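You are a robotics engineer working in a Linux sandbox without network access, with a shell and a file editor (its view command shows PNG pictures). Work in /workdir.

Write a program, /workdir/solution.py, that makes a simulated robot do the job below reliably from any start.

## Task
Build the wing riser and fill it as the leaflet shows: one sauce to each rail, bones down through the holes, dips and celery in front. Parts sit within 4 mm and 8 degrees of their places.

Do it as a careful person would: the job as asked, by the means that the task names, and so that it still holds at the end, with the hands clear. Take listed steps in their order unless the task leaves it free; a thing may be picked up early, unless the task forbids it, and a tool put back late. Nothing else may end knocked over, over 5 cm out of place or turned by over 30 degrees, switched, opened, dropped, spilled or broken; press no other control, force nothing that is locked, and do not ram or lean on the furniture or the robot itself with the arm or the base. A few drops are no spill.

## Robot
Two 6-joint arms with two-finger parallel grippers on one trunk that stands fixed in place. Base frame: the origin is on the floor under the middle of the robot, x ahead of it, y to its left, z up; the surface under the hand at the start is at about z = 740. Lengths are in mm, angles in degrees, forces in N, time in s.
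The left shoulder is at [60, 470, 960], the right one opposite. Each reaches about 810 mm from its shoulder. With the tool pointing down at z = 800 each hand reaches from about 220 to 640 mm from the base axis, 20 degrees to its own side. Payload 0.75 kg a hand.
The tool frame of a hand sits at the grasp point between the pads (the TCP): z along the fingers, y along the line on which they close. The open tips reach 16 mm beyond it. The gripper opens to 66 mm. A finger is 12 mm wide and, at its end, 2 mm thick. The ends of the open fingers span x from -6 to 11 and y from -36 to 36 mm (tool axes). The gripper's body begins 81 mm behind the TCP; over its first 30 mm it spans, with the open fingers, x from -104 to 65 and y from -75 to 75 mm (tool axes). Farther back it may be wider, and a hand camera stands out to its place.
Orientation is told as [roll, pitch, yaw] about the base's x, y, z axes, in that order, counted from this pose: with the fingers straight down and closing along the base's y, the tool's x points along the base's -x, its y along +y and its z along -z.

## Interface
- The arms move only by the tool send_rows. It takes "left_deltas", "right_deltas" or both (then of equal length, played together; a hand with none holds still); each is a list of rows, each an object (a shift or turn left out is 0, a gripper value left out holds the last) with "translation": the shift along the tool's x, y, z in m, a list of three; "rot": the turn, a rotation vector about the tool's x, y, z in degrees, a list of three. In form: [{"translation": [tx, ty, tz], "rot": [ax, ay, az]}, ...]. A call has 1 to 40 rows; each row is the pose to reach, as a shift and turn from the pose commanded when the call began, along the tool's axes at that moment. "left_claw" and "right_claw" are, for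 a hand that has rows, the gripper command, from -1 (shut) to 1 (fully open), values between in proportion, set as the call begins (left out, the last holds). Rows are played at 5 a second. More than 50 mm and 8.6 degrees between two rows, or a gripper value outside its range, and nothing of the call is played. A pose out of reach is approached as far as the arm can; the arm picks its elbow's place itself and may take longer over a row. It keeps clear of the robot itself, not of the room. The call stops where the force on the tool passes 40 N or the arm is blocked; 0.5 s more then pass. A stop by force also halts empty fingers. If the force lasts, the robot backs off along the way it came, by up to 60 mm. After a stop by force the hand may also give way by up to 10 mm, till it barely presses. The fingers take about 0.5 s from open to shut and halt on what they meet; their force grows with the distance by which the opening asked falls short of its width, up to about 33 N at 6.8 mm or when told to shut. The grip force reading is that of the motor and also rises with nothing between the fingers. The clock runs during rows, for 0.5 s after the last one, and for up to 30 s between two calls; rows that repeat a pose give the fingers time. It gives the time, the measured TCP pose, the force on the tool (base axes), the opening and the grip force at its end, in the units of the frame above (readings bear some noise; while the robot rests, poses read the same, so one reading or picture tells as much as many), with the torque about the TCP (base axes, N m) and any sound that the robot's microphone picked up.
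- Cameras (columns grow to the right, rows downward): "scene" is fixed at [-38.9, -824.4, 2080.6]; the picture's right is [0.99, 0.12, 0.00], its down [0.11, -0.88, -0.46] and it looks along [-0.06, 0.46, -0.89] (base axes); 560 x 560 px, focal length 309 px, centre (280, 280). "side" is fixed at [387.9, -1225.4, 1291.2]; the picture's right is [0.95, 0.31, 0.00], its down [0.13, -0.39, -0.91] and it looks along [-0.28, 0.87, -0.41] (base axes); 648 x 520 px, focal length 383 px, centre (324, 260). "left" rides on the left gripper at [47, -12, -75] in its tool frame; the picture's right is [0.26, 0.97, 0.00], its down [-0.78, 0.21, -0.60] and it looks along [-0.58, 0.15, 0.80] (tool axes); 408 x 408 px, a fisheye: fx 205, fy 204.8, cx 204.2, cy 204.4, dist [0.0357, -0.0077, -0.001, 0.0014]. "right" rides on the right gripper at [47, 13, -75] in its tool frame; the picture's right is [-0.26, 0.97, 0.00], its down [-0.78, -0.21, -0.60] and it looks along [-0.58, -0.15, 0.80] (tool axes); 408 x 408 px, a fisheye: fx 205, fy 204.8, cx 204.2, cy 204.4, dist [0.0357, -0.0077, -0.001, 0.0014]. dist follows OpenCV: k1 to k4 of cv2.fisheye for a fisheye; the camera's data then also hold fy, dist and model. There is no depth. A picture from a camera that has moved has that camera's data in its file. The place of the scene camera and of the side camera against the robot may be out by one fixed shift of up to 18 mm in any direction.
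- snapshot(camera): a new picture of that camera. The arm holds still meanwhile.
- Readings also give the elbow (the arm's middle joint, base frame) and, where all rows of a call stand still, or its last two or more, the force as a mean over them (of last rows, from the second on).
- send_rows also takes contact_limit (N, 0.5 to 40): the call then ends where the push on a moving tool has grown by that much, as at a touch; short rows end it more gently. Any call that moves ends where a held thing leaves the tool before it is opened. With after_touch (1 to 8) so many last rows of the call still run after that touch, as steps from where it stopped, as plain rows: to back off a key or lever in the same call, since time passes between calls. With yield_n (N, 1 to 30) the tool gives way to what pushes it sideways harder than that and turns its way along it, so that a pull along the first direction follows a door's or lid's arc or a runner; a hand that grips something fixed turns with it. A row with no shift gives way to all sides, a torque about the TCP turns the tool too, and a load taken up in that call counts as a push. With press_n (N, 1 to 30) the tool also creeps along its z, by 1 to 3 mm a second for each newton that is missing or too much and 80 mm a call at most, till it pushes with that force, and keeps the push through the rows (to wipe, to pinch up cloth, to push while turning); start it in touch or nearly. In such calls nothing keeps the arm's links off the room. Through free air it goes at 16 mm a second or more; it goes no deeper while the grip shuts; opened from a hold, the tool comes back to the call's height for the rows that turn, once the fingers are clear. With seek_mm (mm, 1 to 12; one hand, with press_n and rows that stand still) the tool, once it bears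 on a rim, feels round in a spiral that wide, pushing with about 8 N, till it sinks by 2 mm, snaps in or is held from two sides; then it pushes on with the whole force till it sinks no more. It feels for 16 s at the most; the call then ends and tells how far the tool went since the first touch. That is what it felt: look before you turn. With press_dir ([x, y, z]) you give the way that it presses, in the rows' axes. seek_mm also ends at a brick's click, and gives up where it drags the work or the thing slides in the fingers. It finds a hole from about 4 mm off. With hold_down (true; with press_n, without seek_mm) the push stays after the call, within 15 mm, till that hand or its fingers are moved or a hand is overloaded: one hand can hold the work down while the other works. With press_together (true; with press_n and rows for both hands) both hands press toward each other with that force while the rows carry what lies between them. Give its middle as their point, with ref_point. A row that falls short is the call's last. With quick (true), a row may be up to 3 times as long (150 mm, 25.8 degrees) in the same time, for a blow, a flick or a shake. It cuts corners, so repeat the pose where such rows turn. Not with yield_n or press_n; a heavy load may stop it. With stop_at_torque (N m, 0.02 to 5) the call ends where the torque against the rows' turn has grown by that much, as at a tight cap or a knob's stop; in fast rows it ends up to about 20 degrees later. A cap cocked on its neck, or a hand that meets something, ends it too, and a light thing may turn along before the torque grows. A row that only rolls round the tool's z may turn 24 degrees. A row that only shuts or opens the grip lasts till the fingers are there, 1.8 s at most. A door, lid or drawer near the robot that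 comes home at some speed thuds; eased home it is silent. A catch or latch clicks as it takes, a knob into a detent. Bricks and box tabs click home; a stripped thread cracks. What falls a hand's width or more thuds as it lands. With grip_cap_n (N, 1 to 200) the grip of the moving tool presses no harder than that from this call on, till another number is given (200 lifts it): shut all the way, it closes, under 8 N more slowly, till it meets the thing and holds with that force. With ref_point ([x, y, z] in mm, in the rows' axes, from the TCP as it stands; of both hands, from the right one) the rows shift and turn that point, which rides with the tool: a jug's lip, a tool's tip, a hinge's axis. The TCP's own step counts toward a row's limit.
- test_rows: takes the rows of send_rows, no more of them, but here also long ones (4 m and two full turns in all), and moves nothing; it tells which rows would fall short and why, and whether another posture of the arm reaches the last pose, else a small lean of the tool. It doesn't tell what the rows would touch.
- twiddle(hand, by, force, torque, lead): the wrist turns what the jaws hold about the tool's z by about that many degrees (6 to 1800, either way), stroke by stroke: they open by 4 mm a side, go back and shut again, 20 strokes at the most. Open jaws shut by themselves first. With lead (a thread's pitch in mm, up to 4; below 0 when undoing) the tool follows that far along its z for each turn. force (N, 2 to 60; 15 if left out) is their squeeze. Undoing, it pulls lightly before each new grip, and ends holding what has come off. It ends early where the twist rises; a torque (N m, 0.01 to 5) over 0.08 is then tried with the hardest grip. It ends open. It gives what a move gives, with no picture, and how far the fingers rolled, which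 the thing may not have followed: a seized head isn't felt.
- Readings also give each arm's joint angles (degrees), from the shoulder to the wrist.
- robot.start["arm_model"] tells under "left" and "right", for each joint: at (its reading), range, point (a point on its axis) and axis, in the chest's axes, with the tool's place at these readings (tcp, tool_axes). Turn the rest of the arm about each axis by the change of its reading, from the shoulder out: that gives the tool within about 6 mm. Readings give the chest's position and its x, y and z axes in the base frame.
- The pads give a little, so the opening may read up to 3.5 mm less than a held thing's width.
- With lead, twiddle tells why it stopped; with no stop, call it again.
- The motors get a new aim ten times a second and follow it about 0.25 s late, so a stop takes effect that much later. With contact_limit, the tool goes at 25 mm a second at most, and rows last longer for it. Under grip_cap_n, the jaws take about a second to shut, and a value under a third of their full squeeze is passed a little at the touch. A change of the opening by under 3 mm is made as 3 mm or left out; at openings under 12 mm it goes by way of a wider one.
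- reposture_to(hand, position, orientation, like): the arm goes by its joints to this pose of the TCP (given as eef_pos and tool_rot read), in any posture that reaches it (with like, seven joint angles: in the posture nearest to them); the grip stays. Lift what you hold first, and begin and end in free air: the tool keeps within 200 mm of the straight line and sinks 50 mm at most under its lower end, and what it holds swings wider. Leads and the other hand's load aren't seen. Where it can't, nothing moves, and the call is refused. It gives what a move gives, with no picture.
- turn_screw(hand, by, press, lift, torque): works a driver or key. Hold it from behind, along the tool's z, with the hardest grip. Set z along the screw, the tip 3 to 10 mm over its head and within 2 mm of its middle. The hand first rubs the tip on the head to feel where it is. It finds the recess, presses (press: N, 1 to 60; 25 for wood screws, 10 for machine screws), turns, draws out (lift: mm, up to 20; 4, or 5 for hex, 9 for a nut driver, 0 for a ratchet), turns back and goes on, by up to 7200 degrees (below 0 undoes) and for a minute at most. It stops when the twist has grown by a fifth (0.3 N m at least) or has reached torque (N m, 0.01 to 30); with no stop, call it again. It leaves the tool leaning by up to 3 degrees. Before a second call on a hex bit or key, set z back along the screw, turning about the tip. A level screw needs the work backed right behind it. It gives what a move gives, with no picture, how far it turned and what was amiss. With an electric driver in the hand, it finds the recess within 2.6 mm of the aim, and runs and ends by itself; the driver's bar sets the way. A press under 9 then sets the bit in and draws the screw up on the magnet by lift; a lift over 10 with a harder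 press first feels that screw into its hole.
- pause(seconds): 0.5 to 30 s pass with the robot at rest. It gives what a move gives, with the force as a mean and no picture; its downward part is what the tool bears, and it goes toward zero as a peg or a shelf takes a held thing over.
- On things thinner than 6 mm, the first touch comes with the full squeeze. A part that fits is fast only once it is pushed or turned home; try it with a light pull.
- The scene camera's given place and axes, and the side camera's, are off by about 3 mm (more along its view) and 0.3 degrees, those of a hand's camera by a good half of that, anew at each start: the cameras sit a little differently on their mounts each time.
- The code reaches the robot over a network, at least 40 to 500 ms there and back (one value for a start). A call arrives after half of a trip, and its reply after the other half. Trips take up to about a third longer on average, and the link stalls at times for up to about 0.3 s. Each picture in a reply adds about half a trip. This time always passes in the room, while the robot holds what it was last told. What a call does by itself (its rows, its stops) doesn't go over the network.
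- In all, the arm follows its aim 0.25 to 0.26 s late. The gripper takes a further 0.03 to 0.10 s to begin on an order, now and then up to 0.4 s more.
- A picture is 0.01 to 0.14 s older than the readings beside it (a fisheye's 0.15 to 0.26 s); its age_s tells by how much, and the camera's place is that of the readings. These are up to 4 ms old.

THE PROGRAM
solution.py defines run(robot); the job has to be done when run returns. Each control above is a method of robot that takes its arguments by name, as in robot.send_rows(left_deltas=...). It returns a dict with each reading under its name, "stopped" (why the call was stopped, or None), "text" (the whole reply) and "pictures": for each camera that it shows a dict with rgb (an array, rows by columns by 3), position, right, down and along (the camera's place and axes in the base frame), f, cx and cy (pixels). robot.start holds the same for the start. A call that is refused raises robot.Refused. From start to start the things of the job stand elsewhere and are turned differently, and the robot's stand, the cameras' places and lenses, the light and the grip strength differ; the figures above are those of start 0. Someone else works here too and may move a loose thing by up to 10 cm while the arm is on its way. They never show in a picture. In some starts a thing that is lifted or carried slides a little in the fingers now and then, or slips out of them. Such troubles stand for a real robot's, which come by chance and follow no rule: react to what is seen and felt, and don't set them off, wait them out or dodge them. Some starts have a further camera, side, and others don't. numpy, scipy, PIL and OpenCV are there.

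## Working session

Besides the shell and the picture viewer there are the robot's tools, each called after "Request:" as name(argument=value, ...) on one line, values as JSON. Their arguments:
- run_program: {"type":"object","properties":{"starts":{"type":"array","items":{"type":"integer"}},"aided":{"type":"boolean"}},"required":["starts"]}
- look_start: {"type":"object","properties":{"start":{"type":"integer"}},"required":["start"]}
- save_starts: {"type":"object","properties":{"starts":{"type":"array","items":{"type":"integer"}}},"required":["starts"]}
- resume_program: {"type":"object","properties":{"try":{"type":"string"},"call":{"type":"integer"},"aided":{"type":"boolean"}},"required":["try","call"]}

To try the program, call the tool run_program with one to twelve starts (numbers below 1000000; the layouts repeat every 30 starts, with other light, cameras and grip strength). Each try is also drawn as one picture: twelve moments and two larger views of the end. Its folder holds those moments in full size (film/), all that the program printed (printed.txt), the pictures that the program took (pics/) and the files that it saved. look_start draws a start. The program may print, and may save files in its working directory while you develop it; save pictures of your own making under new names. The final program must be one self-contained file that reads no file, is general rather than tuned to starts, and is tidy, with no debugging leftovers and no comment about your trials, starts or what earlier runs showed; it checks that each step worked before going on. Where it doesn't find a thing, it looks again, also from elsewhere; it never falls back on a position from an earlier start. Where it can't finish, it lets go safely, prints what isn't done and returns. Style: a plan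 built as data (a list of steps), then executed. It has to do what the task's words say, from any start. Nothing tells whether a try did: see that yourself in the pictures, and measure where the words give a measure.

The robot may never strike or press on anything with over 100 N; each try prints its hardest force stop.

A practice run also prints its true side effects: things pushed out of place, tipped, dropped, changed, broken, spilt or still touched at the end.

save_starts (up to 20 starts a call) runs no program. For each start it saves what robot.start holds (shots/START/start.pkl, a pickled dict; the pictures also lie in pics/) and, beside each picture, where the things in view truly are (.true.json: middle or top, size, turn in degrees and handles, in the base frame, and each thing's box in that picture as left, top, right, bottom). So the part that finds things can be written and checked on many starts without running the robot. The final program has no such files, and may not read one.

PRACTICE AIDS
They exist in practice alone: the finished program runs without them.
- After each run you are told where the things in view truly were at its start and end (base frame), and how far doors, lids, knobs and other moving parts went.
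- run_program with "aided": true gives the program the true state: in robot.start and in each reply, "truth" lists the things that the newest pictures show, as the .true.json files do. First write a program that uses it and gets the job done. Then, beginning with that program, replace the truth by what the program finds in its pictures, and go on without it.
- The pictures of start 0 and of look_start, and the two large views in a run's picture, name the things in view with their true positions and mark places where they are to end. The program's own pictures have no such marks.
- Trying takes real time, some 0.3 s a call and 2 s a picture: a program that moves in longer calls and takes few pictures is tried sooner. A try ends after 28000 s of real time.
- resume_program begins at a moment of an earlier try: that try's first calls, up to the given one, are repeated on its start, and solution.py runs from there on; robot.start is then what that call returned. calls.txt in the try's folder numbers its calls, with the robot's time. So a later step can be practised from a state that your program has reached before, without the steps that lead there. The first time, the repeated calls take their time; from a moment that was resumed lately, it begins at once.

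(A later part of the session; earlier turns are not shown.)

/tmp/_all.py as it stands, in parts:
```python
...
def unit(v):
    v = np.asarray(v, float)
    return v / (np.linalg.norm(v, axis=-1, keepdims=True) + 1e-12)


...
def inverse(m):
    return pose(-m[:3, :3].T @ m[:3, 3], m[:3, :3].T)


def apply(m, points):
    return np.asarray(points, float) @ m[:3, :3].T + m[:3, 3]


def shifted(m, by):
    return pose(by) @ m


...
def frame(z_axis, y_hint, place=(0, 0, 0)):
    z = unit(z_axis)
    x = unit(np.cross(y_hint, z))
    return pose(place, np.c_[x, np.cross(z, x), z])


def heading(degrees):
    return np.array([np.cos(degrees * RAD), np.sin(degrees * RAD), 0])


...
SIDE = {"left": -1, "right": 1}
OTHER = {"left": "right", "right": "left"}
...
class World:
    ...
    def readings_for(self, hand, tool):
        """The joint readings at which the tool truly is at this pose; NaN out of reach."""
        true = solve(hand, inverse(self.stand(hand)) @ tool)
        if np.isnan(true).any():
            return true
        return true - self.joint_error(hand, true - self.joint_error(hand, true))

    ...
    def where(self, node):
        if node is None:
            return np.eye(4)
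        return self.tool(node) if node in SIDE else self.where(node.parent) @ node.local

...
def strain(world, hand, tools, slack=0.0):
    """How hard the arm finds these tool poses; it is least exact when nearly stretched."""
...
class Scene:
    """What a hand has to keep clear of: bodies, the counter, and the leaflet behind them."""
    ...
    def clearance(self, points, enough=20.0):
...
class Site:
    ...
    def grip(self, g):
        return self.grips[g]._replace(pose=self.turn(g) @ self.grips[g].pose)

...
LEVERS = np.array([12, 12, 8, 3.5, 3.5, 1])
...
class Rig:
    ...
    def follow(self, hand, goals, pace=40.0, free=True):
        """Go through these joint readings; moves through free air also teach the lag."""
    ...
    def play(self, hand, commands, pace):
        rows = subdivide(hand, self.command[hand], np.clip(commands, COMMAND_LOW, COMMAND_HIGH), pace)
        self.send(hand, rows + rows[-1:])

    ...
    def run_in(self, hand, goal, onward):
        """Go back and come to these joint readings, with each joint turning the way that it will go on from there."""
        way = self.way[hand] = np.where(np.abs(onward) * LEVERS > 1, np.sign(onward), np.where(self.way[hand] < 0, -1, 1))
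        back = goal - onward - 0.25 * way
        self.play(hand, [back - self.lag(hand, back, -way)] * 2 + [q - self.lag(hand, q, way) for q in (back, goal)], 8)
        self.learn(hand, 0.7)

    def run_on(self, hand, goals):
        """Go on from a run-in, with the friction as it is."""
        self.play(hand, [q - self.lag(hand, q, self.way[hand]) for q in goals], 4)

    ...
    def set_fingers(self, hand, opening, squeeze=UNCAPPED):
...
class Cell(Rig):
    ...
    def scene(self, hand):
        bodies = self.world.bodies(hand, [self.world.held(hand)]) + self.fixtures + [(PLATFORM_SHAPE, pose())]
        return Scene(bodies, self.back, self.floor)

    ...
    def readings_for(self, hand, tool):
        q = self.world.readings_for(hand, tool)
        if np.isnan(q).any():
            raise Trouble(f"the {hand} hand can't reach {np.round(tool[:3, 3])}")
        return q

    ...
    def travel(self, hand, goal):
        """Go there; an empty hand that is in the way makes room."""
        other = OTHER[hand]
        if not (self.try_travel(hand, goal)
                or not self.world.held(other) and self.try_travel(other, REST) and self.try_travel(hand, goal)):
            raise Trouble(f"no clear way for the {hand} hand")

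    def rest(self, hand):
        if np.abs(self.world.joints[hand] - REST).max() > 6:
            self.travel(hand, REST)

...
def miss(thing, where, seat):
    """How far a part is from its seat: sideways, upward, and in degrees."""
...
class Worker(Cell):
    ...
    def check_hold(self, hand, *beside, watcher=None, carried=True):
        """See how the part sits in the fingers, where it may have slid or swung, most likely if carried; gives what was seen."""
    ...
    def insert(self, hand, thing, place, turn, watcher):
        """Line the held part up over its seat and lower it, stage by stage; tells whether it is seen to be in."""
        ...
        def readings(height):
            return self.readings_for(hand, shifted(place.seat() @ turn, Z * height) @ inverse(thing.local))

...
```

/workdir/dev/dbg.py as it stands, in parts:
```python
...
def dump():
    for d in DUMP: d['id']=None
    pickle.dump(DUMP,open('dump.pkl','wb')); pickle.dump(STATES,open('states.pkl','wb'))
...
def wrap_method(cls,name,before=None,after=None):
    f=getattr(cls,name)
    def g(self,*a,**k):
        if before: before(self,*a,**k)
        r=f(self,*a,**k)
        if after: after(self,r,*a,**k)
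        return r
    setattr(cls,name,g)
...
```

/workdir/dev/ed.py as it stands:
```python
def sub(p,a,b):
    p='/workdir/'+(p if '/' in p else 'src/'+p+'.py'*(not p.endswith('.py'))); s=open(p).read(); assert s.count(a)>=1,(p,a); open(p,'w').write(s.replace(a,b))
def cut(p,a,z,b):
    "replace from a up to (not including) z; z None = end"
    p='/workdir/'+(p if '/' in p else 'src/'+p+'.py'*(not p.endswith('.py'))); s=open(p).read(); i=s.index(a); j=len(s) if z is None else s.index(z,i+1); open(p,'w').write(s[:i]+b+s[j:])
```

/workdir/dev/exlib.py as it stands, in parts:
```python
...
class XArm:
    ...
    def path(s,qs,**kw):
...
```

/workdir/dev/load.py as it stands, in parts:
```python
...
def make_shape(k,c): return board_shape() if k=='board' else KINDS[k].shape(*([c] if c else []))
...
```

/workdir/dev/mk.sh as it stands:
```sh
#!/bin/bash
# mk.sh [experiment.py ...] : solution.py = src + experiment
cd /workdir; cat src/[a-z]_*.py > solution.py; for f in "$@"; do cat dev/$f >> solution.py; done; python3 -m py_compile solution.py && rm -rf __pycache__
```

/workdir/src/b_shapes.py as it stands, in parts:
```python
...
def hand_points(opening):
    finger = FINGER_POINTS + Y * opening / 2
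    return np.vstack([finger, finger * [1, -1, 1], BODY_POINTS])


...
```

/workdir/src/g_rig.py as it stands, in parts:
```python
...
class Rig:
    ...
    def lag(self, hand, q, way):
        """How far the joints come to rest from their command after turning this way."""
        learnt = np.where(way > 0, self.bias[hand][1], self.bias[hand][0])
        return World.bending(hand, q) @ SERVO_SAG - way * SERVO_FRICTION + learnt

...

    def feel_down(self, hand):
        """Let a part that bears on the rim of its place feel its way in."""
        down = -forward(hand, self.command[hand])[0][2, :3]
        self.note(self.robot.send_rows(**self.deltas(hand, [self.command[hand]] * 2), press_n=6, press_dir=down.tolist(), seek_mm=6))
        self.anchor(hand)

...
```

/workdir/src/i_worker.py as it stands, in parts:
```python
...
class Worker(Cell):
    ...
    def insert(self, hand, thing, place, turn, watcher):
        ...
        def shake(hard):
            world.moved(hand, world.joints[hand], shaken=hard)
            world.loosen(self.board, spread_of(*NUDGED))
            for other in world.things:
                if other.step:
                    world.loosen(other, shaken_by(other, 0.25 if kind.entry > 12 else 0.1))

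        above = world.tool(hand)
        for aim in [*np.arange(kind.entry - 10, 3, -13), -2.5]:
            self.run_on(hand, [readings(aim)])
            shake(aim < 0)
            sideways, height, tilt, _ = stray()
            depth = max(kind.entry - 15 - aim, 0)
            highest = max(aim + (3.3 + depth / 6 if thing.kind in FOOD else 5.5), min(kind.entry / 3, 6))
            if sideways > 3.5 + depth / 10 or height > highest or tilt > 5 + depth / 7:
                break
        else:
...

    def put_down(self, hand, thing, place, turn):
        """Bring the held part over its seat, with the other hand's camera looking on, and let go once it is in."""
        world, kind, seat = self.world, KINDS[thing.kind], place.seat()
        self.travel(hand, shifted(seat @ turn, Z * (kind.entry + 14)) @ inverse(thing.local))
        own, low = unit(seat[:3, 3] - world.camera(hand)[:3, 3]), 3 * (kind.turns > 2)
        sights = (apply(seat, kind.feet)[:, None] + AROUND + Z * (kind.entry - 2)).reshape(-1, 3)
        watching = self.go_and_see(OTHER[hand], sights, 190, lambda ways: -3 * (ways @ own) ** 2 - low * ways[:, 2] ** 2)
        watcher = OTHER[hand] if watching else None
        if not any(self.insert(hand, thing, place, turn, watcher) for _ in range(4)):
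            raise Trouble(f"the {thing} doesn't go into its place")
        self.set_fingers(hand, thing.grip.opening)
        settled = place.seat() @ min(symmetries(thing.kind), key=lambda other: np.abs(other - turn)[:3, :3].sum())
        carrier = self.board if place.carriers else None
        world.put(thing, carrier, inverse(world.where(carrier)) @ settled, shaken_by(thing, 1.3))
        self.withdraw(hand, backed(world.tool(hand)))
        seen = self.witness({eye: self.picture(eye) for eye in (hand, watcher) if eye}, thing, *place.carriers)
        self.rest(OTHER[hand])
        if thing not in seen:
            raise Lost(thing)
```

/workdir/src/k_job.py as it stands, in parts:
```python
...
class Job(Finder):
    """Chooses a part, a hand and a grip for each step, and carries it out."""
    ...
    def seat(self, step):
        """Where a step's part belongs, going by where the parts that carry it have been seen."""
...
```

```bash
cd /workdir && python3 -c "import matplotlib" ; cat > /tmp/cr.py <<'E'
import pickle,numpy as np
np.set_printoptions(precision=2,suppress=True,linewidth=200)
o=pickle.load(open('/workdir/runs/035_start183/creep.pkl','rb')); n=len(o)//3
for p in (0,2):
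    s=o[p*n:(p+1)*n]; print('way',s[0][4])
    C=np.array([x[2] for x in s]); Q=np.array([x[3] for x in s])
    for i in range(1,17): print(s[i][0],'dc',C[i]-C[1],'dq',Q[i]-Q[1],'lag',Q[i]-C[i])
    for j in range(5):
        idx=[i for i,x in enumerate(s) if x[0]=='j%d'%j]; i0=idx[0]-1
        print(j,'step %.3f'%(C[idx[0],j]-C[i0,j]),'dq',Q[idx,j]-Q[i0,j], 'others',np.abs(np.delete(Q[idx]-Q[i0],j,1)).max(0))
E
python3 /tmp/cr.py
```

```text
way [ 1.  1. -1. -1.  1.  1.]
in dc [0. 0. 0. 0. 0. 0.] dq [0. 0. 0. 0. 0. 0.] lag [-0.25  0.61  0.67  0.54 -0.43 -0.42]
down dc [ 0.04  0.11  0.21 -0.22  0.14  0.38] dq [ 0.01  0.15 -0.02 -0.64  0.27  0.83] lag [-0.27  0.65  0.44  0.13 -0.3   0.04]
down dc [ 0.04  0.36  0.21 -0.49  0.22  0.73] dq [ 0.01  0.24  0.02 -1.02  0.43  1.3 ] lag [-0.27  0.48  0.49  0.01 -0.22  0.15]
down dc [ 0.04  0.61  0.2  -0.75  0.29  1.09] dq [ 0.07  0.58 -0.03 -0.92  0.51  1.3 ] lag [-0.21  0.57  0.44  0.37 -0.21 -0.2 ]
down dc [ 0.04  0.87  0.2  -1.01  0.37  1.44] dq [ 0.05  0.72  0.05 -1.49  0.48  1.88] lag [-0.23  0.46  0.52  0.07 -0.32  0.03]
down dc [ 0.04  1.12  0.19 -1.27  0.45  1.78] dq [ 0.05  0.95  0.04 -1.72  0.55  2.2 ] lag [-0.23  0.43  0.52  0.09 -0.32 -0.  ]
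down dc [ 0.04  1.38  0.18 -1.52  0.52  2.13] dq [ 0.1   1.29 -0.07 -1.83  0.73  2.51] lag [-0.18  0.52  0.43  0.24 -0.23 -0.04]
down dc [ 0.04  1.64  0.16 -1.77  0.6   2.47] dq [ 0.1   1.4   0.06 -2.18  0.72  2.93] lag [-0.19  0.37  0.57  0.13 -0.3   0.04]
down dc [ 0.04  1.89  0.14 -2.02  0.68  2.81] dq [ 0.1   1.92 -0.07 -2.13  0.88  3.01] lag [-0.18  0.63  0.46  0.43 -0.22 -0.22]
down dc [ 0.04  2.15  0.12 -2.27  0.76  3.15] dq [ 0.09  2.16  0.03 -2.68  0.85  3.51] lag [-0.19  0.61  0.58  0.14 -0.33 -0.05]
down dc [ 0.04  2.41  0.1  -2.52  0.84  3.48] dq [ 0.11  2.44 -0.03 -2.68  0.95  3.63] lag [-0.17  0.64  0.54  0.38 -0.32 -0.27]
down dc [ 0.04  2.68  0.08 -2.76  0.92  3.81] dq [ 0.11  2.77 -0.04 -3.2   1.05  4.22] lag [-0.17  0.7   0.55  0.1  -0.3  -0.01]
down dc [ 0.04  2.94  0.05 -3.    1.    4.14] dq [ 0.12  2.99 -0.13 -3.14  1.1   4.33] lag [-0.16  0.66  0.5   0.4  -0.33 -0.22]
down dc [ 0.04  3.2   0.02 -3.24  1.08  4.46] dq [ 0.12  3.19 -0.13 -3.68  1.21  4.99] lag [-0.17  0.59  0.53  0.1  -0.29  0.11]
down dc [ 0.04  3.47 -0.01 -3.47  1.16  4.78] dq [ 0.14  3.44 -0.09 -3.84  1.27  5.23] lag [-0.14  0.58  0.6   0.18 -0.32  0.03]
down dc [ 0.04  3.73 -0.05 -3.7   1.24  5.1 ] dq [ 0.12  3.62 -0.12 -4.32  1.24  5.63] lag [-0.17  0.49  0.6  -0.07 -0.43  0.11]
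0 step -0.050 dq [ 0.03  0.   -0.01 -0.01 -0.01 -0.02 -0.   -0.01 -0.02 -0.14 -0.21 -0.21 -0.2  -0.29 -0.27 -0.27 -0.27 -0.29 -0.25 -0.27 -0.3  -0.26 -0.25 -0.23 -0.2  -0.18 -0.2  -0.13] others [0.43 0.29 0.93 0.45 0.32]
1 step -0.100 dq [ 0.05  0.09  0.07 -0.    0.   -0.03 -0.03 -0.05 -0.04 -0.09 -0.04 -0.06 -0.09 -0.15 -0.22 -0.25 -0.28 -0.26 -0.3  -0.33 -0.27 -0.24 -0.26 -0.28 -0.27 -0.27 -0.21 -0.2 ] others [0.2  0.17 1.12 0.36 0.63]
2 step 0.075 dq [-0.    0.06  0.14  0.07  0.07  0.12  0.28  0.44  0.46  0.47  0.48  0.78  0.8   0.84  0.89  0.85  0.83  0.83  0.83  0.83  0.92  0.87  0.91  0.95  0.95  0.85  0.87  0.81] others [0.07 0.18 0.75 0.17 0.4 ]
3 step 0.171 dq [ 0.06  0.25  0.28  0.77  0.79  0.8   0.85  1.39  1.38  1.27  1.34  1.45  1.45  2.05  2.24  1.21  1.39  1.38  1.47  0.91  0.92  0.72  0.72  0.73  0.07 -0.09 -0.17  0.  ] others [0.06 0.17 0.55 0.35 0.38]
4 step -0.171 dq [-0.37 -0.37 -0.44 -0.35 -0.49 -0.72 -0.8  -1.42 -1.44 -1.29 -1.68 -1.84 -1.84 -2.49 -2.58 -2.15 -2.14 -2.13 -1.49 -1.48 -1.47 -0.91 -0.82 -0.83 -0.82 -0.27 -0.33 -0.25] others [0.04 0.1  0.25 0.78 0.55]
way [ 1.  1.  1.  1. -1. -1.]
in dc [0. 0. 0. 0. 0. 0.] dq [0. 0. 0. 0. 0. 0.] lag [-0.29  0.69 -0.   -0.32  0.42  0.36]
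down dc [ 0.03  0.03  0.2   0.02 -0.42 -0.03] dq [-0.03  0.08  0.22  0.37 -0.5  -0.2 ] lag [-0.34  0.74  0.01  0.04  0.34  0.19]
down dc [ 0.03  0.15  0.38  0.02 -0.72 -0.03] dq [-0.01  0.12  0.42  0.37 -0.84 -0.18] lag [-0.32  0.66  0.03  0.03  0.3   0.21]
down dc [ 0.03  0.27  0.56  0.02 -1.02 -0.03] dq [ 0.01  0.26  0.52  0.36 -0.97 -0.17] lag [-0.31  0.68 -0.05  0.02  0.47  0.23]
down dc [ 0.03  0.39  0.74  0.02 -1.32 -0.03] dq [ 0.03  0.19  0.96  0.35 -1.45 -0.14] lag [-0.29  0.49  0.22  0.01  0.28  0.25]
down dc [ 0.03  0.51  0.91  0.02 -1.62 -0.04] dq [ 0.04  0.35  1.14  0.35 -1.78 -0.14] lag [-0.28  0.52  0.22  0.    0.25  0.26]
down dc [ 0.03  0.64  1.08  0.02 -1.91 -0.04] dq [ 0.07  0.57  1.21  0.33 -2.08 -0.1 ] lag [-0.25  0.62  0.13 -0.02  0.24  0.3 ]
down dc [ 0.03  0.77  1.25  0.03 -2.2  -0.04] dq [ 0.06  0.56  1.54  0.34 -2.5  -0.12] lag [-0.26  0.48  0.29 -0.01  0.12  0.28]
down dc [ 0.03  0.9   1.41  0.03 -2.5  -0.04] dq [ 0.08  0.81  1.48  0.33 -2.58 -0.1 ] lag [-0.24  0.6   0.06 -0.02  0.33  0.31]
down dc [ 0.03  1.03  1.57  0.03 -2.79 -0.05] dq [ 0.07  0.78  1.82  0.34 -3.   -0.11] lag [-0.24  0.44  0.25 -0.02  0.2   0.3 ]
down dc [ 0.03  1.16  1.73  0.03 -3.08 -0.05] dq [ 0.08  1.12  1.76  0.4  -3.08 -0.23] lag [-0.23  0.64  0.03  0.05  0.42  0.18]
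down dc [ 0.03  1.3   1.88  0.03 -3.37 -0.05] dq [ 0.08  1.13  2.14  0.41 -3.56 -0.25] lag [-0.23  0.52  0.25  0.05  0.22  0.17]
down dc [ 0.03  1.43  2.03  0.03 -3.65 -0.05] dq [ 0.12  1.25  2.26  0.38 -3.8  -0.19] lag [-0.2   0.5   0.22  0.03  0.27  0.22]
down dc [ 0.03  1.57  2.18  0.04 -3.94 -0.06] dq [ 0.11  1.23  2.87  0.4  -4.4  -0.22] lag [-0.2   0.34  0.69  0.04 -0.05  0.2 ]
down dc [ 0.03  1.71  2.32  0.04 -4.22 -0.06] dq [ 0.11  1.34  2.9   0.4  -4.53 -0.22] lag [-0.2   0.31  0.57  0.04  0.1   0.2 ]
down dc [ 0.03  1.86  2.46  0.04 -4.5  -0.06] dq [ 0.12  1.51  3.03  0.4  -4.84 -0.21] lag [-0.19  0.34  0.56  0.03  0.09  0.21]
0 step -0.050 dq [-0.    0.02  0.    0.03 -0.01 -0.01 -0.01 -0.04 -0.   -0.01 -0.07 -0.09 -0.1  -0.11 -0.15 -0.16 -0.16 -0.15 -0.16 -0.16 -0.14 -0.15 -0.15 -0.14 -0.17 -0.17 -0.16 -0.17] others [0.59 0.2  0.35 0.27 0.5 ]
1 step -0.100 dq [ 0.03  0.04  0.04  0.02  0.02  0.02  0.03 -0.    0.03 -0.05 -0.1  -0.13 -0.12 -0.13 -0.19 -0.2  -0.19 -0.18 -0.22 -0.2  -0.2  -0.19 -0.2  -0.19 -0.23 -0.25 -0.23 -0.28] others [0.31 0.36 0.89 0.74 0.66]
2 step -0.075 dq [ 0.01  0.02  0.03 -0.15 -0.19 -0.53 -0.78 -0.88 -0.97 -1.13 -1.14 -1.2  -1.27 -1.3  -1.18 -1.23 -1.35 -1.35 -1.3  -1.26 -1.3  -1.3  -1.16 -1.14 -1.14 -0.92 -0.76 -0.27] others [0.05 0.3  0.32 0.77 0.38]
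3 step -0.171 dq [-0.    0.06 -0.48 -0.48 -0.57 -0.57 -1.02 -1.26 -1.26 -1.28 -1.36 -1.36 -1.74 -1.81 -1.81 -1.67 -1.49 -1.49 -1.27 -1.18 -0.49 -0.49 -0.49 -0.73 -0.41 -0.17 -0.17  0.45] others [0.04 0.18 0.36 0.6  0.5 ]
4 step 0.171 dq [-0.12  0.23  0.23  0.2   0.58  0.6   0.82  1.01  0.91  1.57  1.58  1.76  1.83  1.81  1.93  2.03  2.06  1.71  1.73  1.72  1.17  1.21  1.06  0.74  0.41  0.37  0.36  0.38] others [0.06 0.06 0.44 0.44 0.23]Traceback (most recent call last):
  File "<string>", line 1, in <module>
    import matplotlib
ModuleNotFoundError: No module named 'matplotlib'
```

```bash
cd /workdir && cat > dev/x5.py <<'E'
def creep(self, hand, goal, dead=0.5, mix=0.5):
    q = self.world.joints[hand]
    way = np.where(np.abs(goal - q) * LEVERS > dead, np.sign(goal - q), 0)
    lag = np.where(way == 0, (self.lag(hand, goal, way + 1) + self.lag(hand, goal, way - 1)) / 2, self.lag(hand, goal, way))
    lag = np.where(way * self.way[hand] > 0, (1 - mix) * lag + mix * (q - self.command[hand]), lag)
    self.way[hand] = way
    self.play(hand, [goal - lag], 4)
def run(robot):
    import pickle
    job=Job(robot); W=job.world; out=[]; rng=np.random.default_rng(int(robot.start['left_eef_pos'][0]*10))
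    for hand in SIDE: job.rest(hand)
    V={'on':lambda h,q:job.run_on(h,[q]),'follow':lambda h,q:job.follow(h,[q],pace=4,free=False),'creep':lambda h,q:creep(job,h,q),'creep1':lambda h,q:creep(job,h,q,1.0,0.8)}
    for hand,at,z in (('right',(480,-30,860),(0.9,0.25,-0.35)),('right',(600,-60,900),(0.7,0.3,-0.6)),('right',(560,0,880),(0.8,0.5,-0.3)),('left',(560,100,880),(0.4,-0.3,-0.87)),('left',(620,120,880),(0.6,-0.6,-0.5)),('left',(500,60,860),(0.3,-0.7,-0.6))):
        job.rest(OTHER[hand])
        z=unit(np.array(z)); tools=[frame(z,s*np.cross(Z,z),at) for s in (1,-1)]
        tool0=min(tools,key=lambda t:np.nan_to_num(strain(W,hand,t),nan=1e9))
        job.travel(hand,shifted(tool0,Z*60))
        for rep in range(2):
          for name,move in V.items():
            tool=tool0
            R=lambda h:job.readings_for(hand,shifted(tool,Z*h))
            def rec(tag,h): out.append((name,tag,(W.tool(hand)-tool)[:3,3]-Z*h))
            for _ in range(2): job.run_in(hand,R(48),R(48)-R(58))
            rec('in',48)
            for h in (38,25,12,0):
                tool=shifted(tool,np.r_[rng.normal(0,.3,2),0]); move(hand,R(h)); rec('d%02d'%h,h)
            tool=shifted(W.tool(hand),2.5*heading(rng.uniform(0,360))-1.5*Z)
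            for k in range(4): move(hand,R(0)); rec('c%d'%k,0)
    pickle.dump(out,open('creep.pkl','wb'))
E
dev/mk.sh x5.py; cat > /tmp/cr.py <<'E'
import pickle,numpy as np,glob,sys,collections
o=sum((pickle.load(open(f,'rb')) for f in glob.glob('/workdir/runs/%s*/creep.pkl'%sys.argv[1])),[])
g=collections.defaultdict(list)
for n,t,e in o: g[n,t].append(e)
for n in dict.fromkeys(k[0] for k in g):
    print(n,len(g[n,'in']))
    for t in dict.fromkeys(k[1] for k in g if k[0]==n):
        e=np.array(g[n,t]); l=np.hypot(e[:,0],e[:,1]); print('  %s lat med %.1f p90 %.1f max %.1f  <1: %.0f%%  z %.1f+-%.1f'%(t,np.median(l),np.percentile(l,90),l.max(),100*(l<1).mean(),e[:,2].mean(),e[:,2].std()))
E
```

```text
(no output)
```

Request:
run_program(starts=[183,285,286], aided=true)

```text
start 183: the program ran to its end; ended at 986 s after 502 calls; force stops 0; side effects: none; picture: runs/036_start183/film.png
truly, at the start (base frame, mm): wing riser board middle [516.0, -4.0, 752.0], turned -90.0 degrees; drip pan middle [415.0, 268.0, 752.0], turned -90.0 degrees; stepped side middle [419.0, 427.0, 802.0], turned -90.0 degrees; stepped side middle [419.0, 383.0, 802.0], turned -90.0 degrees; wing rail middle [520.0, 315.0, 757.0], turned -90.0 degrees; buffalo chicken lollipop middle [505.0, -251.0, 760.0], turned -91.0 degrees; buffalo chicken lollipop middle [603.0, -313.0, 760.0], turned -91.0 degrees; buffalo chicken lollipop middle [406.0, -189.0, 760.0], turned -91.0 degrees; wing rail middle [576.0, 315.0, 757.0], turned -90.0 degrees; barbecue chicken lollipop middle [606.0, -193.0, 760.0], turned -91.0 degrees; barbecue chicken lollipop middle [404.0, -248.0, 760.0], turned -91.0 degrees; barbecue chicken lollipop middle [503.0, -311.0,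 760.0], turned -91.0 degrees; wing rail middle [632.0, 315.0, 757.0], turned -90.0 degrees; lemon chicken lollipop middle [403.0, -308.0, 760.0], turned -91.0 degrees; lemon chicken lollipop middle [506.0, -191.0, 760.0], turned -91.0 degrees; lemon chicken lollipop middle [604.0, -253.0, 760.0], turned -91.0 degrees
truly, at the end (base frame, mm): wing riser board middle [516.0, -4.0, 752.0], turned -90.0 degrees; drip pan middle [415.0, 268.0, 752.0], turned -90.0 degrees; stepped side middle [419.0, 427.0, 802.0], turned -90.0 degrees; stepped side middle [419.0, 383.0, 802.0], turned -90.0 degrees; wing rail middle [520.0, 315.0, 757.0], turned -90.0 degrees; buffalo chicken lollipop middle [505.0, -251.0, 760.0], turned -91.0 degrees; buffalo chicken lollipop middle [603.0, -313.0, 760.0], turned -91.0 degrees; buffalo chicken lollipop middle [406.0, -189.0, 760.0], turned -91.0 degrees; wing rail middle [576.0, 315.0, 757.0], turned -90.0 degrees; barbecue chicken lollipop middle [606.0, -193.0, 760.0], turned -91.0 degrees; barbecue chicken lollipop middle [404.0, -248.0, 760.0], turned -91.0 degrees; barbecue chicken lollipop middle [503.0, -311.0, 760.0], turned -91.0 degrees; wing rail middle [632.0, 315.0, 757.0], turned -90.0 degrees; lemon chicken lollipop middle [403.0, -308.0, 760.0], turned -91.0 degrees; lemon chicken lollipop middle [506.0, -191.0, 760.0], turned -91.0 degrees; lemon chicken lollipop middle [604.0, -253.0, 760.0], turned -91.0 degrees

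start 285: the program ran to its end; ended at 977 s after 502 calls; force stops 0; side effects: none; picture: runs/036_start285/film.png
truly, at the start (base frame, mm): wing riser board middle [522.0, 117.0, 752.0], turned -89.0 degrees; drip pan middle [472.0, 367.0, 752.0], turned -89.0 degrees; stepped side middle [474.0, 526.0, 802.0], turned -89.0 degrees; stepped side middle [475.0, 482.0, 802.0], turned -89.0 degrees; wing rail middle [577.0, 415.0, 757.0], turned -89.0 degrees; buffalo chicken lollipop middle [557.0, -141.0, 760.0], turned -89.0 degrees; buffalo chicken lollipop middle [658.0, -199.0, 760.0], turned -89.0 degrees; buffalo chicken lollipop middle [456.0, -83.0, 760.0], turned -89.0 degrees; wing rail middle [632.0, 416.0, 757.0], turned -89.0 degrees; barbecue chicken lollipop middle [656.0, -79.0, 760.0], turned -89.0 degrees; barbecue chicken lollipop middle [457.0, -143.0, 760.0], turned -89.0 degrees; barbecue chicken lollipop middle [558.0, -201.0, 760.0], turned -89.0 degrees; wing rail middle [688.0, 416.0, 757.0], turned -89.0 degrees; lemon chicken lollipop middle [458.0, -203.0, 760.0], turned -89.0 degrees; lemon chicken lollipop middle [556.0, -81.0, 760.0], turned -89.0 degrees; lemon chicken lollipop middle [657.0, -139.0, 760.0], turned -89.0 degrees
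truly, at the end (base frame, mm): wing riser board middle [522.0, 117.0, 752.0], turned -89.0 degrees; drip pan middle [472.0, 367.0, 752.0], turned -89.0 degrees; stepped side middle [474.0, 526.0, 802.0], turned -89.0 degrees; stepped side middle [475.0, 482.0, 802.0], turned -89.0 degrees; wing rail middle [577.0, 415.0, 757.0], turned -89.0 degrees; buffalo chicken lollipop middle [557.0, -141.0, 760.0], turned -89.0 degrees; buffalo chicken lollipop middle [658.0, -199.0, 760.0], turned -89.0 degrees; buffalo chicken lollipop middle [456.0, -83.0, 760.0], turned -89.0 degrees; wing rail middle [632.0, 416.0, 757.0], turned -89.0 degrees; barbecue chicken lollipop middle [656.0, -79.0, 760.0], turned -89.0 degrees; barbecue chicken lollipop middle [457.0, -143.0, 760.0], turned -89.0 degrees; barbecue chicken lollipop middle [558.0, -201.0, 760.0], turned -89.0 degrees; wing rail middle [688.0, 416.0, 757.0], turned -89.0 degrees; lemon chicken lollipop middle [458.0, -203.0, 760.0], turned -89.0 degrees; lemon chicken lollipop middle [556.0, -81.0, 760.0], turned -89.0 degrees; lemon chicken lollipop middle [657.0, -139.0, 760.0], turned -89.0 degrees

start 286: the program ran to its end; ended at 997 s after 502 calls; force stops 0; side effects: none; picture: runs/036_start286/film.png
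truly, at the start (base frame, mm): wing riser board middle [532.0, 116.0, 752.0], turned -90.0 degrees; drip pan middle [468.0, 370.0, 752.0], turned -91.0 degrees; stepped side middle [475.0, 529.0, 802.0], turned -91.0 degrees; stepped side middle [474.0, 485.0, 802.0], turned -91.0 degrees; wing rail middle [574.0, 415.0, 757.0], turned -91.0 degrees; buffalo chicken lollipop middle [550.0, -149.0, 760.0], turned -94.0 degrees; buffalo chicken lollipop middle [646.0, -216.0, 760.0], turned -94.0 degrees; buffalo chicken lollipop middle [454.0, -83.0, 760.0], turned -94.0 degrees; wing rail middle [630.0, 414.0, 757.0], turned -91.0 degrees; barbecue chicken lollipop middle [654.0, -96.0, 760.0], turned -94.0 degrees; barbecue chicken lollipop middle [450.0, -142.0, 760.0], turned -94.0 degrees; barbecue chicken lollipop middle [546.0, -209.0, 760.0], turned -94.0 degrees; wing rail middle [686.0, 413.0, 757.0], turned -91.0 degrees; lemon chicken lollipop middle [446.0, -202.0, 760.0], turned -94.0 degrees; lemon chicken lollipop middle [554.0, -89.0, 760.0], turned -94.0 degrees; lemon chicken lollipop middle [650.0, -156.0, 760.0], turned -94.0 degrees
truly, at the end (base frame, mm): wing riser board middle [532.0, 116.0, 752.0], turned -90.0 degrees; drip pan middle [468.0, 370.0, 752.0], turned -91.0 degrees; stepped side middle [475.0, 529.0, 802.0], turned -91.0 degrees; stepped side middle [474.0, 485.0, 802.0], turned -91.0 degrees; wing rail middle [574.0, 415.0, 757.0], turned -91.0 degrees; buffalo chicken lollipop middle [550.0, -149.0, 760.0], turned -94.0 degrees; buffalo chicken lollipop middle [646.0, -216.0, 760.0], turned -94.0 degrees; buffalo chicken lollipop middle [454.0, -83.0, 760.0], turned -94.0 degrees; wing rail middle [630.0, 414.0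, 757.0], turned -91.0 degrees; barbecue chicken lollipop middle [654.0, -96.0, 760.0], turned -94.0 degrees; barbecue chicken lollipop middle [450.0, -142.0, 760.0], turned -94.0 degrees; barbecue chicken lollipop middle [546.0, -209.0, 760.0], turned -94.0 degrees; wing rail middle [686.0, 413.0, 757.0], turned -91.0 degrees; lemon chicken lollipop middle [446.0, -202.0, 760.0], turned -94.0 degrees; lemon chicken lollipop middle [554.0, -89.0, 760.0], turned -94.0 degrees; lemon chicken lollipop middle [650.0, -156.0, 760.0], turned -94.0 degrees
```

```bash
python3 /tmp/cr.py 036
```

```text
on 36
  in lat med 0.7 p90 1.5 max 1.9  <1: 64%  z -0.0+-0.7
  d38 lat med 0.7 p90 2.3 max 3.0  <1: 67%  z -0.5+-1.0
  d25 lat med 0.9 p90 2.4 max 3.3  <1: 56%  z -0.5+-1.4
  d12 lat med 1.1 p90 2.7 max 3.2  <1: 47%  z -0.4+-1.3
  d00 lat med 1.5 p90 2.7 max 3.5  <1: 31%  z -0.7+-1.6
  c0 lat med 2.7 p90 3.5 max 4.2  <1: 19%  z -3.0+-1.8
  c1 lat med 2.7 p90 3.4 max 4.0  <1: 14%  z -3.2+-1.7
  c2 lat med 2.7 p90 3.3 max 3.8  <1: 14%  z -3.4+-1.6
  c3 lat med 2.8 p90 3.3 max 3.6  <1: 11%  z -3.6+-1.5
follow 36
  in lat med 0.7 p90 1.5 max 2.2  <1: 64%  z -0.1+-0.7
  d38 lat med 0.7 p90 1.3 max 2.1  <1: 64%  z -0.2+-1.0
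  d25 lat med 0.8 p90 1.6 max 2.2  <1: 69%  z 0.0+-1.0
  d12 lat med 0.6 p90 1.4 max 1.8  <1: 75%  z -0.0+-1.0
  d00 lat med 0.7 p90 1.6 max 2.7  <1: 69%  z -0.1+-1.1
  c0 lat med 0.9 p90 1.7 max 2.5  <1: 61%  z -0.7+-1.3
  c1 lat med 0.6 p90 1.8 max 2.2  <1: 67%  z -0.1+-1.0
  c2 lat med 0.7 p90 1.7 max 2.9  <1: 67%  z 0.2+-1.2
  c3 lat med 0.8 p90 1.7 max 3.2  <1: 61%  z -0.3+-1.3
creep 36
  in lat med 0.7 p90 1.4 max 3.3  <1: 61%  z -0.1+-1.2
  d38 lat med 0.9 p90 1.6 max 2.6  <1: 69%  z -0.1+-1.1
  d25 lat med 0.7 p90 1.5 max 2.7  <1: 69%  z -0.1+-0.9
  d12 lat med 0.6 p90 1.5 max 1.8  <1: 75%  z -0.0+-0.8
  d00 lat med 0.6 p90 1.1 max 1.3  <1: 83%  z -0.2+-1.1
  c0 lat med 0.9 p90 1.6 max 2.9  <1: 58%  z -0.5+-1.3
  c1 lat med 0.6 p90 1.5 max 2.5  <1: 69%  z -0.1+-0.9
  c2 lat med 0.6 p90 1.3 max 2.4  <1: 72%  z -0.2+-1.0
  c3 lat med 0.7 p90 1.1 max 1.9  <1: 83%  z -0.1+-0.9
creep1 36
  in lat med 0.7 p90 1.3 max 1.6  <1: 69%  z -0.0+-1.0
  d38 lat med 0.7 p90 1.3 max 1.7  <1: 72%  z -0.2+-1.0
  d25 lat med 0.9 p90 1.7 max 2.1  <1: 64%  z 0.0+-1.0
  d12 lat med 0.8 p90 1.3 max 1.8  <1: 69%  z 0.1+-0.7
  d00 lat med 0.7 p90 1.5 max 2.3  <1: 58%  z 0.1+-1.2
  c0 lat med 1.0 p90 1.7 max 2.6  <1: 53%  z -0.4+-1.8
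  c1 lat med 0.8 p90 1.7 max 2.3  <1: 67%  z -0.3+-1.1
  c2 lat med 0.5 p90 1.1 max 1.9  <1: 83%  z -0.4+-1.1
  c3 lat med 0.5 p90 0.9 max 1.6  <1: 92%  z -0.0+-0.9
```

```bash
cd /workdir && rm -rf /tmp/src_034 && cp -r src /tmp/src_034 && cat dev/ed.py && grep -n "heart" src/*.py && sed -n '/^def finger_section/,/^def hand_points/p' src/b_shapes.py && sed -n '/^class Scene/,/^def strain/p' src/f_planner.py | head -60; grep -n "run_on" src/*.py dev/*.py
```

```text
def sub(p,a,b):
    p='/workdir/'+(p if '/' in p else 'src/'+p+'.py'*(not p.endswith('.py'))); s=open(p).read(); assert s.count(a)>=1,(p,a); open(p,'w').write(s.replace(a,b))
def cut(p,a,z,b):
    "replace from a up to (not including) z; z None = end"
    p='/workdir/'+(p if '/' in p else 'src/'+p+'.py'*(not p.endswith('.py'))); s=open(p).read(); i=s.index(a); j=len(s) if z is None else s.index(z,i+1); open(p,'w').write(s[:i]+b+s[j:])
src/b_shapes.py:14:    def __init__(self, roughness=0.15, heart=0.0, hollow=False):
src/b_shapes.py:15:        self.roughness, self.heart, self.hollow = roughness, heart * Z, hollow
src/b_shapes.py:134:    s = Shape(heart=50)
src/b_shapes.py:147:    s = Shape(heart=RAIL_THICKNESS)
src/b_shapes.py:186:    s, cue = Shape(roughness=0.35, heart=25, hollow=True), "any" if colour == "pale" else colour
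src/b_shapes.py:218:    s = Shape(roughness=0.4, heart=5)
src/i_worker.py:35:    off = apply(where, thing.shape.heart) - apply(seat, thing.shape.heart)
src/j_finder.py:68:        main, heart = np.bincount(shape.cue[shape.cue != CUES.index("any")]).argmax(), apply(lying, shape.heart)
src/j_finder.py:73:            shifts = near[(self.read(main, spot + heart + AROUND, near) > 0.5).sum(1) >= 2]
def finger_section(z):
    return [np.interp(-z, -FINGER[:, 0], column) for column in FINGER[:, 1:].T]


def box_surface(low, high, step):
    lines = [np.linspace(a, b, int(np.ceil((b - a) / step)) + 1) for a, b in zip(low, high)]
    points = np.stack(np.meshgrid(*lines), -1).reshape(-1, 3)
    return points[((points == low) | (points == high)).any(1)]


def finger_surface(depths, step):
    return np.vstack([box_surface((x0, y0, z), (x1, y1, z), step) for z in depths for x0, x1, y0, y1 in [finger_section(z)]])


FINGER_POINTS = np.vstack([finger_surface(np.arange(17, -20, -4), 5), finger_surface(np.arange(-25, -70, -8), 11)])
BODY_OUTLINE = np.vstack([box_surface(*box, 60) for box in HAND_BOXES])
BODY_POINTS = np.vstack([box_surface(*box, step) for box, step in zip(HAND_BOXES, (11, 12, 12, 16, 19))])


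def hand_points(opening):
class Scene:
    """What a hand has to keep clear of: bodies, the counter, and the leaflet behind them."""

    def __init__(self, bodies, back=np.inf, floor=TABLE):
        self.bodies = [(shape, inverse(where), apply(where, shape.middle)) for shape, where in bodies]
        self.back, self.floor = back, floor

    def clearance(self, points, enough=20.0):
        least = min(enough, points[:, 2].min() - self.floor, (self.back + 0.2 * (points[:, 2] - TABLE) - points[:, 0]).min())
        low, high = points.min(0), points.max(0)
        for shape, back, middle in self.bodies:
            if np.linalg.norm(middle - np.clip(middle, low, high)) < shape.radius + least:
                local = apply(back, points)
                room = max(least, 0)
                near = local[((local > shape.low - room) & (local < shape.high + room)).all(1)]
                if len(near):
                    least = min(least, shape.distance(near).min())
        return least

    def crowding(self, tools, opening, slack):
        """The cost of having the hand at all of these poses; its body needs more room than its fingers."""
        points = hand_points(opening)
        body = points[:, 2] < -35
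        fingers = pressure(self.clearance(np.vstack([apply(tool, points[~body]) for tool in tools]), 5), 5, 0.5, 3 * slack)
        if np.isinf(fingers):
            return np.inf
        return fingers + 2 * pressure(self.clearance(np.vstack([apply(tool, points[body]) for tool in tools]), 14), 14, 4, slack)


def backed(tool, by=BACK_OFF):
    return tool @ pose(-Z * by)


class Site:
    """The ways for a hand to hold a part at one pose, and to rise from there with it.

    Reach is judged for all ways at once, clearance only for those that come into question.
    A grip that the hand has already is given some slack; one like those that have missed costs more.
    """

    def __init__(self, world, hand, thing, where, rise, scene, tilts=(), held=False):
        self.hand, self.rise, self.slack = hand, rise, 0.2 * held
        self.grips = [held_grip(thing)] if held else KINDS[thing.kind].grips
        leaning = [(shifted(turned(turn, tilt, thing.shape.middle), Z * share * KINDS[thing.kind].drop / 2), share)
                   for turn in symmetries(thing.kind) for tilt in (0 * Z, *tilts) for share in [np.abs(tilt).max() / np.max([1, *np.ravel(tilts)])]]
        self.turns, extra = map(np.array, zip(*leaning))
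        self.tools = where @ self.turns[:, None] @ np.array([grip.pose for grip in self.grips])
        self.costs = np.maximum.reduce([strain(world, hand, tools, self.slack) for tools in
                                        (self.tools, pose(Z * rise) @ self.tools, backed(self.tools))]) + 2 * extra[:, None]
        self.costs[(self.tools[..., 2, :3] @ BODY_OUTLINE.T).min(-1) + self.tools[..., 2, 3] < scene.floor + 4] = np.inf
        for missed in thing.misses:
            self.costs += 3 * np.exp(-np.square((self.tools - where @ missed)[..., :3, 2:] * [4, 0.04]).sum((-2, -1)))
        self.checked = np.zeros(self.costs.shape, bool)
        self.scene, self.own = scene, Scene([(thing.shape, np.eye(4))], floor=-np.inf)

    def settle(self, g):
        """Check the most promising way for grip g; tells whether it had been checked already."""
        turn = self.costs[:, g].argmin()
        if self.checked[turn, g]:
            return True
src/g_rig.py:152:    def run_on(self, hand, goals):
src/i_worker.py:192:            self.run_on(hand, [readings(aim)])
dev/dbg.py:80:wrap_method(Job,'run_on',after=lambda s,*a:LAST.update(tag='DOWN'))
dev/x5.py:12:    V={'on':lambda h,q:job.run_on(h,[q]),'follow':lambda h,q:job.follow(h,[q],pace=4,free=False),'creep':lambda h,q:creep(job,h,q),'creep1':lambda h,q:creep(job,h,q,1.0,0.8)}
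```

```bash
cd /workdir && grep -n -A4 "^FINGER = " src/b_shapes.py; python3 - <<'E'
import sys; sys.path.insert(0,'dev')
from ed import *
cut('g_rig','    def run_on(self','    def feel_down','''    def creep(self, hand, goal):
        """A short move; a joint with no way to go is held in the middle of its friction, where it doesn't drift."""
        q = self.world.joints[hand]
        way = np.sign(goal - q) * (np.abs(goal - q) * LEVERS > 0.7)
        lag = self.lag(hand, goal, way)
        lag += 0.6 * (way * self.way[hand] > 0) * (q - self.command[hand] - lag)
        self.way[hand] = way
        self.play(hand, [goal - lag], 4)

''')
sub('g_rig',"learnt = np.where(way > 0, self.bias[hand][1], self.bias[hand][0])","learnt = ((1 - way) * self.bias[hand][0] + (1 + way) * self.bias[hand][1]) / 2")
sub('i_worker',"self.run_on(hand, [readings(aim)])","self.creep(hand, readings(aim))")
sub('i_worker',"for aim in [*np.arange(kind.entry - 10, 3, -13), -2.5]:","for aim in [*np.arange(kind.entry - 10, 3, -11), -1.5 if thing.kind == \"lollipop\" else -2.5]:")
cut('i_worker','    def put_down(self','        world, kind, seat = self.world','''    def centre_meat(self, hand, thing, place, turn, watcher):
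        """Meat that is let go on the rim of its hole rolls in askew, so it is drawn to the middle first."""
        for k in range(8):
            sideways, height, _ = miss(thing, self.world.where(thing), place.seat())
            if sideways < 0.9 + k / 10 and height < 1.2:
                return
            self.creep(hand, self.readings_for(hand, shifted(place.seat() @ turn, -Z) @ inverse(thing.local)))
            self.check_hold(hand, *place.carriers, watcher=watcher, carried=False)

    def roomy_opening(self, hand, grip):
        """An opening that leaves the fingers no more room outside than inside."""
        room = self.scene(hand).clearance(apply(self.world.tool(hand), hand_points(grip.opening)), 14)
        return grip.opening + max(room - (grip.opening - grip.width) / 2, 0)

    def put_down(self, hand, thing, place, turn):
        """Bring the held part over its seat, with the other hand's camera looking on, and let go once it is in."""
''')
sub('i_worker',"""        self.set_fingers(hand, thing.grip.opening)
        settled =""","""        opening = thing.grip.opening
        if thing.kind == "lollipop" and place.carriers:
            self.centre_meat(hand, thing, place, turn, watcher)
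            opening = self.roomy_opening(hand, thing.grip)
        self.set_fingers(hand, opening)
        settled =""")
sub('dev/dbg.py',"wrap_method(Job,'run_on'","wrap_method(Job,'creep'")
E
cat > dev/nocups.py <<'E'
_bp=build_plan
def build_plan(*a): return _bp(*a)[:15]
E
dev/mk.sh nocups.py dbg.py; python3 - <<'E'
import sys; sys.path.insert(0,'/workdir/dev')
from load import *
for run in ('034_start285','034_start271'):
  SS=pickle.load(open(f'/workdir/runs/{run}/states.pkl','rb')); D=pickle.load(open(f'/workdir/runs/{run}/dump.pkl','rb'))
  for r in pickle.load(open('/tmp/rows.pkl','rb')):
    if r['run']!=run: continue
    d=D[r['p']-2]; tool=d['camera']@inverse(d['mount']); T=[(make_shape(k,c),d['camera']@M) for k,c,M in d['things']]
    T.sort(key=lambda b:np.linalg.norm(b[1][:3,3]-tool[:3,3]))
    sc=Scene(T[1:]); print(r['p'],r['hand'],[round(sc.clearance(apply(tool,hand_points(o)),14),1) for o in (46.6,50,54)])
E
```

```text
225:FINGER = np.array([(17, 0, 8, 0, 2.5), (0, -6, 11, 1, 8.5), (-33, -16, 18.5, 5, 21), (-41, -19, 25, 6, 27),
226-                   (-53, -22, 26, 6, 27), (-81, -17, 19, 6, 27)])
227-HAND_BOXES = [((-27, -76, -102), (27, 76, -68)), ((25, -26, -98), (68, 26, -74)),
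228-              ((-106, -23, -110), (-25, 23, -80)), ((-116, -23, -143), (-25, 23, -112)), ((-38, -38, -235), (38, 38, -102))]
229-OPEN = 66.0
170 right [np.float64(7.5), np.float64(7.5), np.float64(7.5)]
194 left [np.float64(7.0), np.float64(7.4), np.float64(8.3)]
218 left [np.float64(12.0), np.float64(12.2), np.float64(12.6)]
238 right [np.float64(9.3), np.float64(9.3), np.float64(9.3)]
262 left [np.float64(7.2), np.float64(6.1), np.float64(4.8)]
288 left [np.float64(6.5), np.float64(4.9), np.float64(3.0)]
308 right [np.float64(3.2), np.float64(3.1), np.float64(3.1)]
332 left [np.float64(10.1), np.float64(8.4), np.float64(6.5)]
358 left [np.float64(7.5), np.float64(7.2), np.float64(6.8)]
144 right [np.float64(9.1), np.float64(9.1), np.float64(9.0)]
170 left [np.float64(13.4), np.float64(13.4), np.float64(13.5)]
190 right [np.float64(7.3), np.float64(5.7), np.float64(3.8)]
208 right [np.float64(8.6), np.float64(8.6), np.float64(8.6)]
232 left [np.float64(6.1), np.float64(6.1), np.float64(5.1)]
254 right [np.float64(5.2), np.float64(5.2), np.float64(4.7)]
272 right [np.float64(5.6), np.float64(5.6), np.float64(5.6)]
296 left [np.float64(7.9), np.float64(7.4), np.float64(6.4)]
316 right [np.float64(7.0), np.float64(6.9), np.float64(6.3)]
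```

```bash
cd /workdir && python3 - <<'E'
import sys; sys.path.insert(0,'dev')
from ed import *
cut('i_worker','    def roomy_opening(self','    def put_down','''    def roomy_opening(self, hand, grip):
        """A wider opening than the grip's own, as far as that doesn't bring the fingers close to something else."""
        scene, tool = self.scene(hand), self.world.tool(hand)
        rooms = {extra: scene.clearance(apply(tool, hand_points(grip.opening + extra)), 6) for extra in (0, 3, 6)}
        return grip.opening + max(extra for extra, room in rooms.items() if room > rooms[0] - 0.5)

''')
E
dev/mk.sh nocups.py dbg.py
```

```text
(no output)
```

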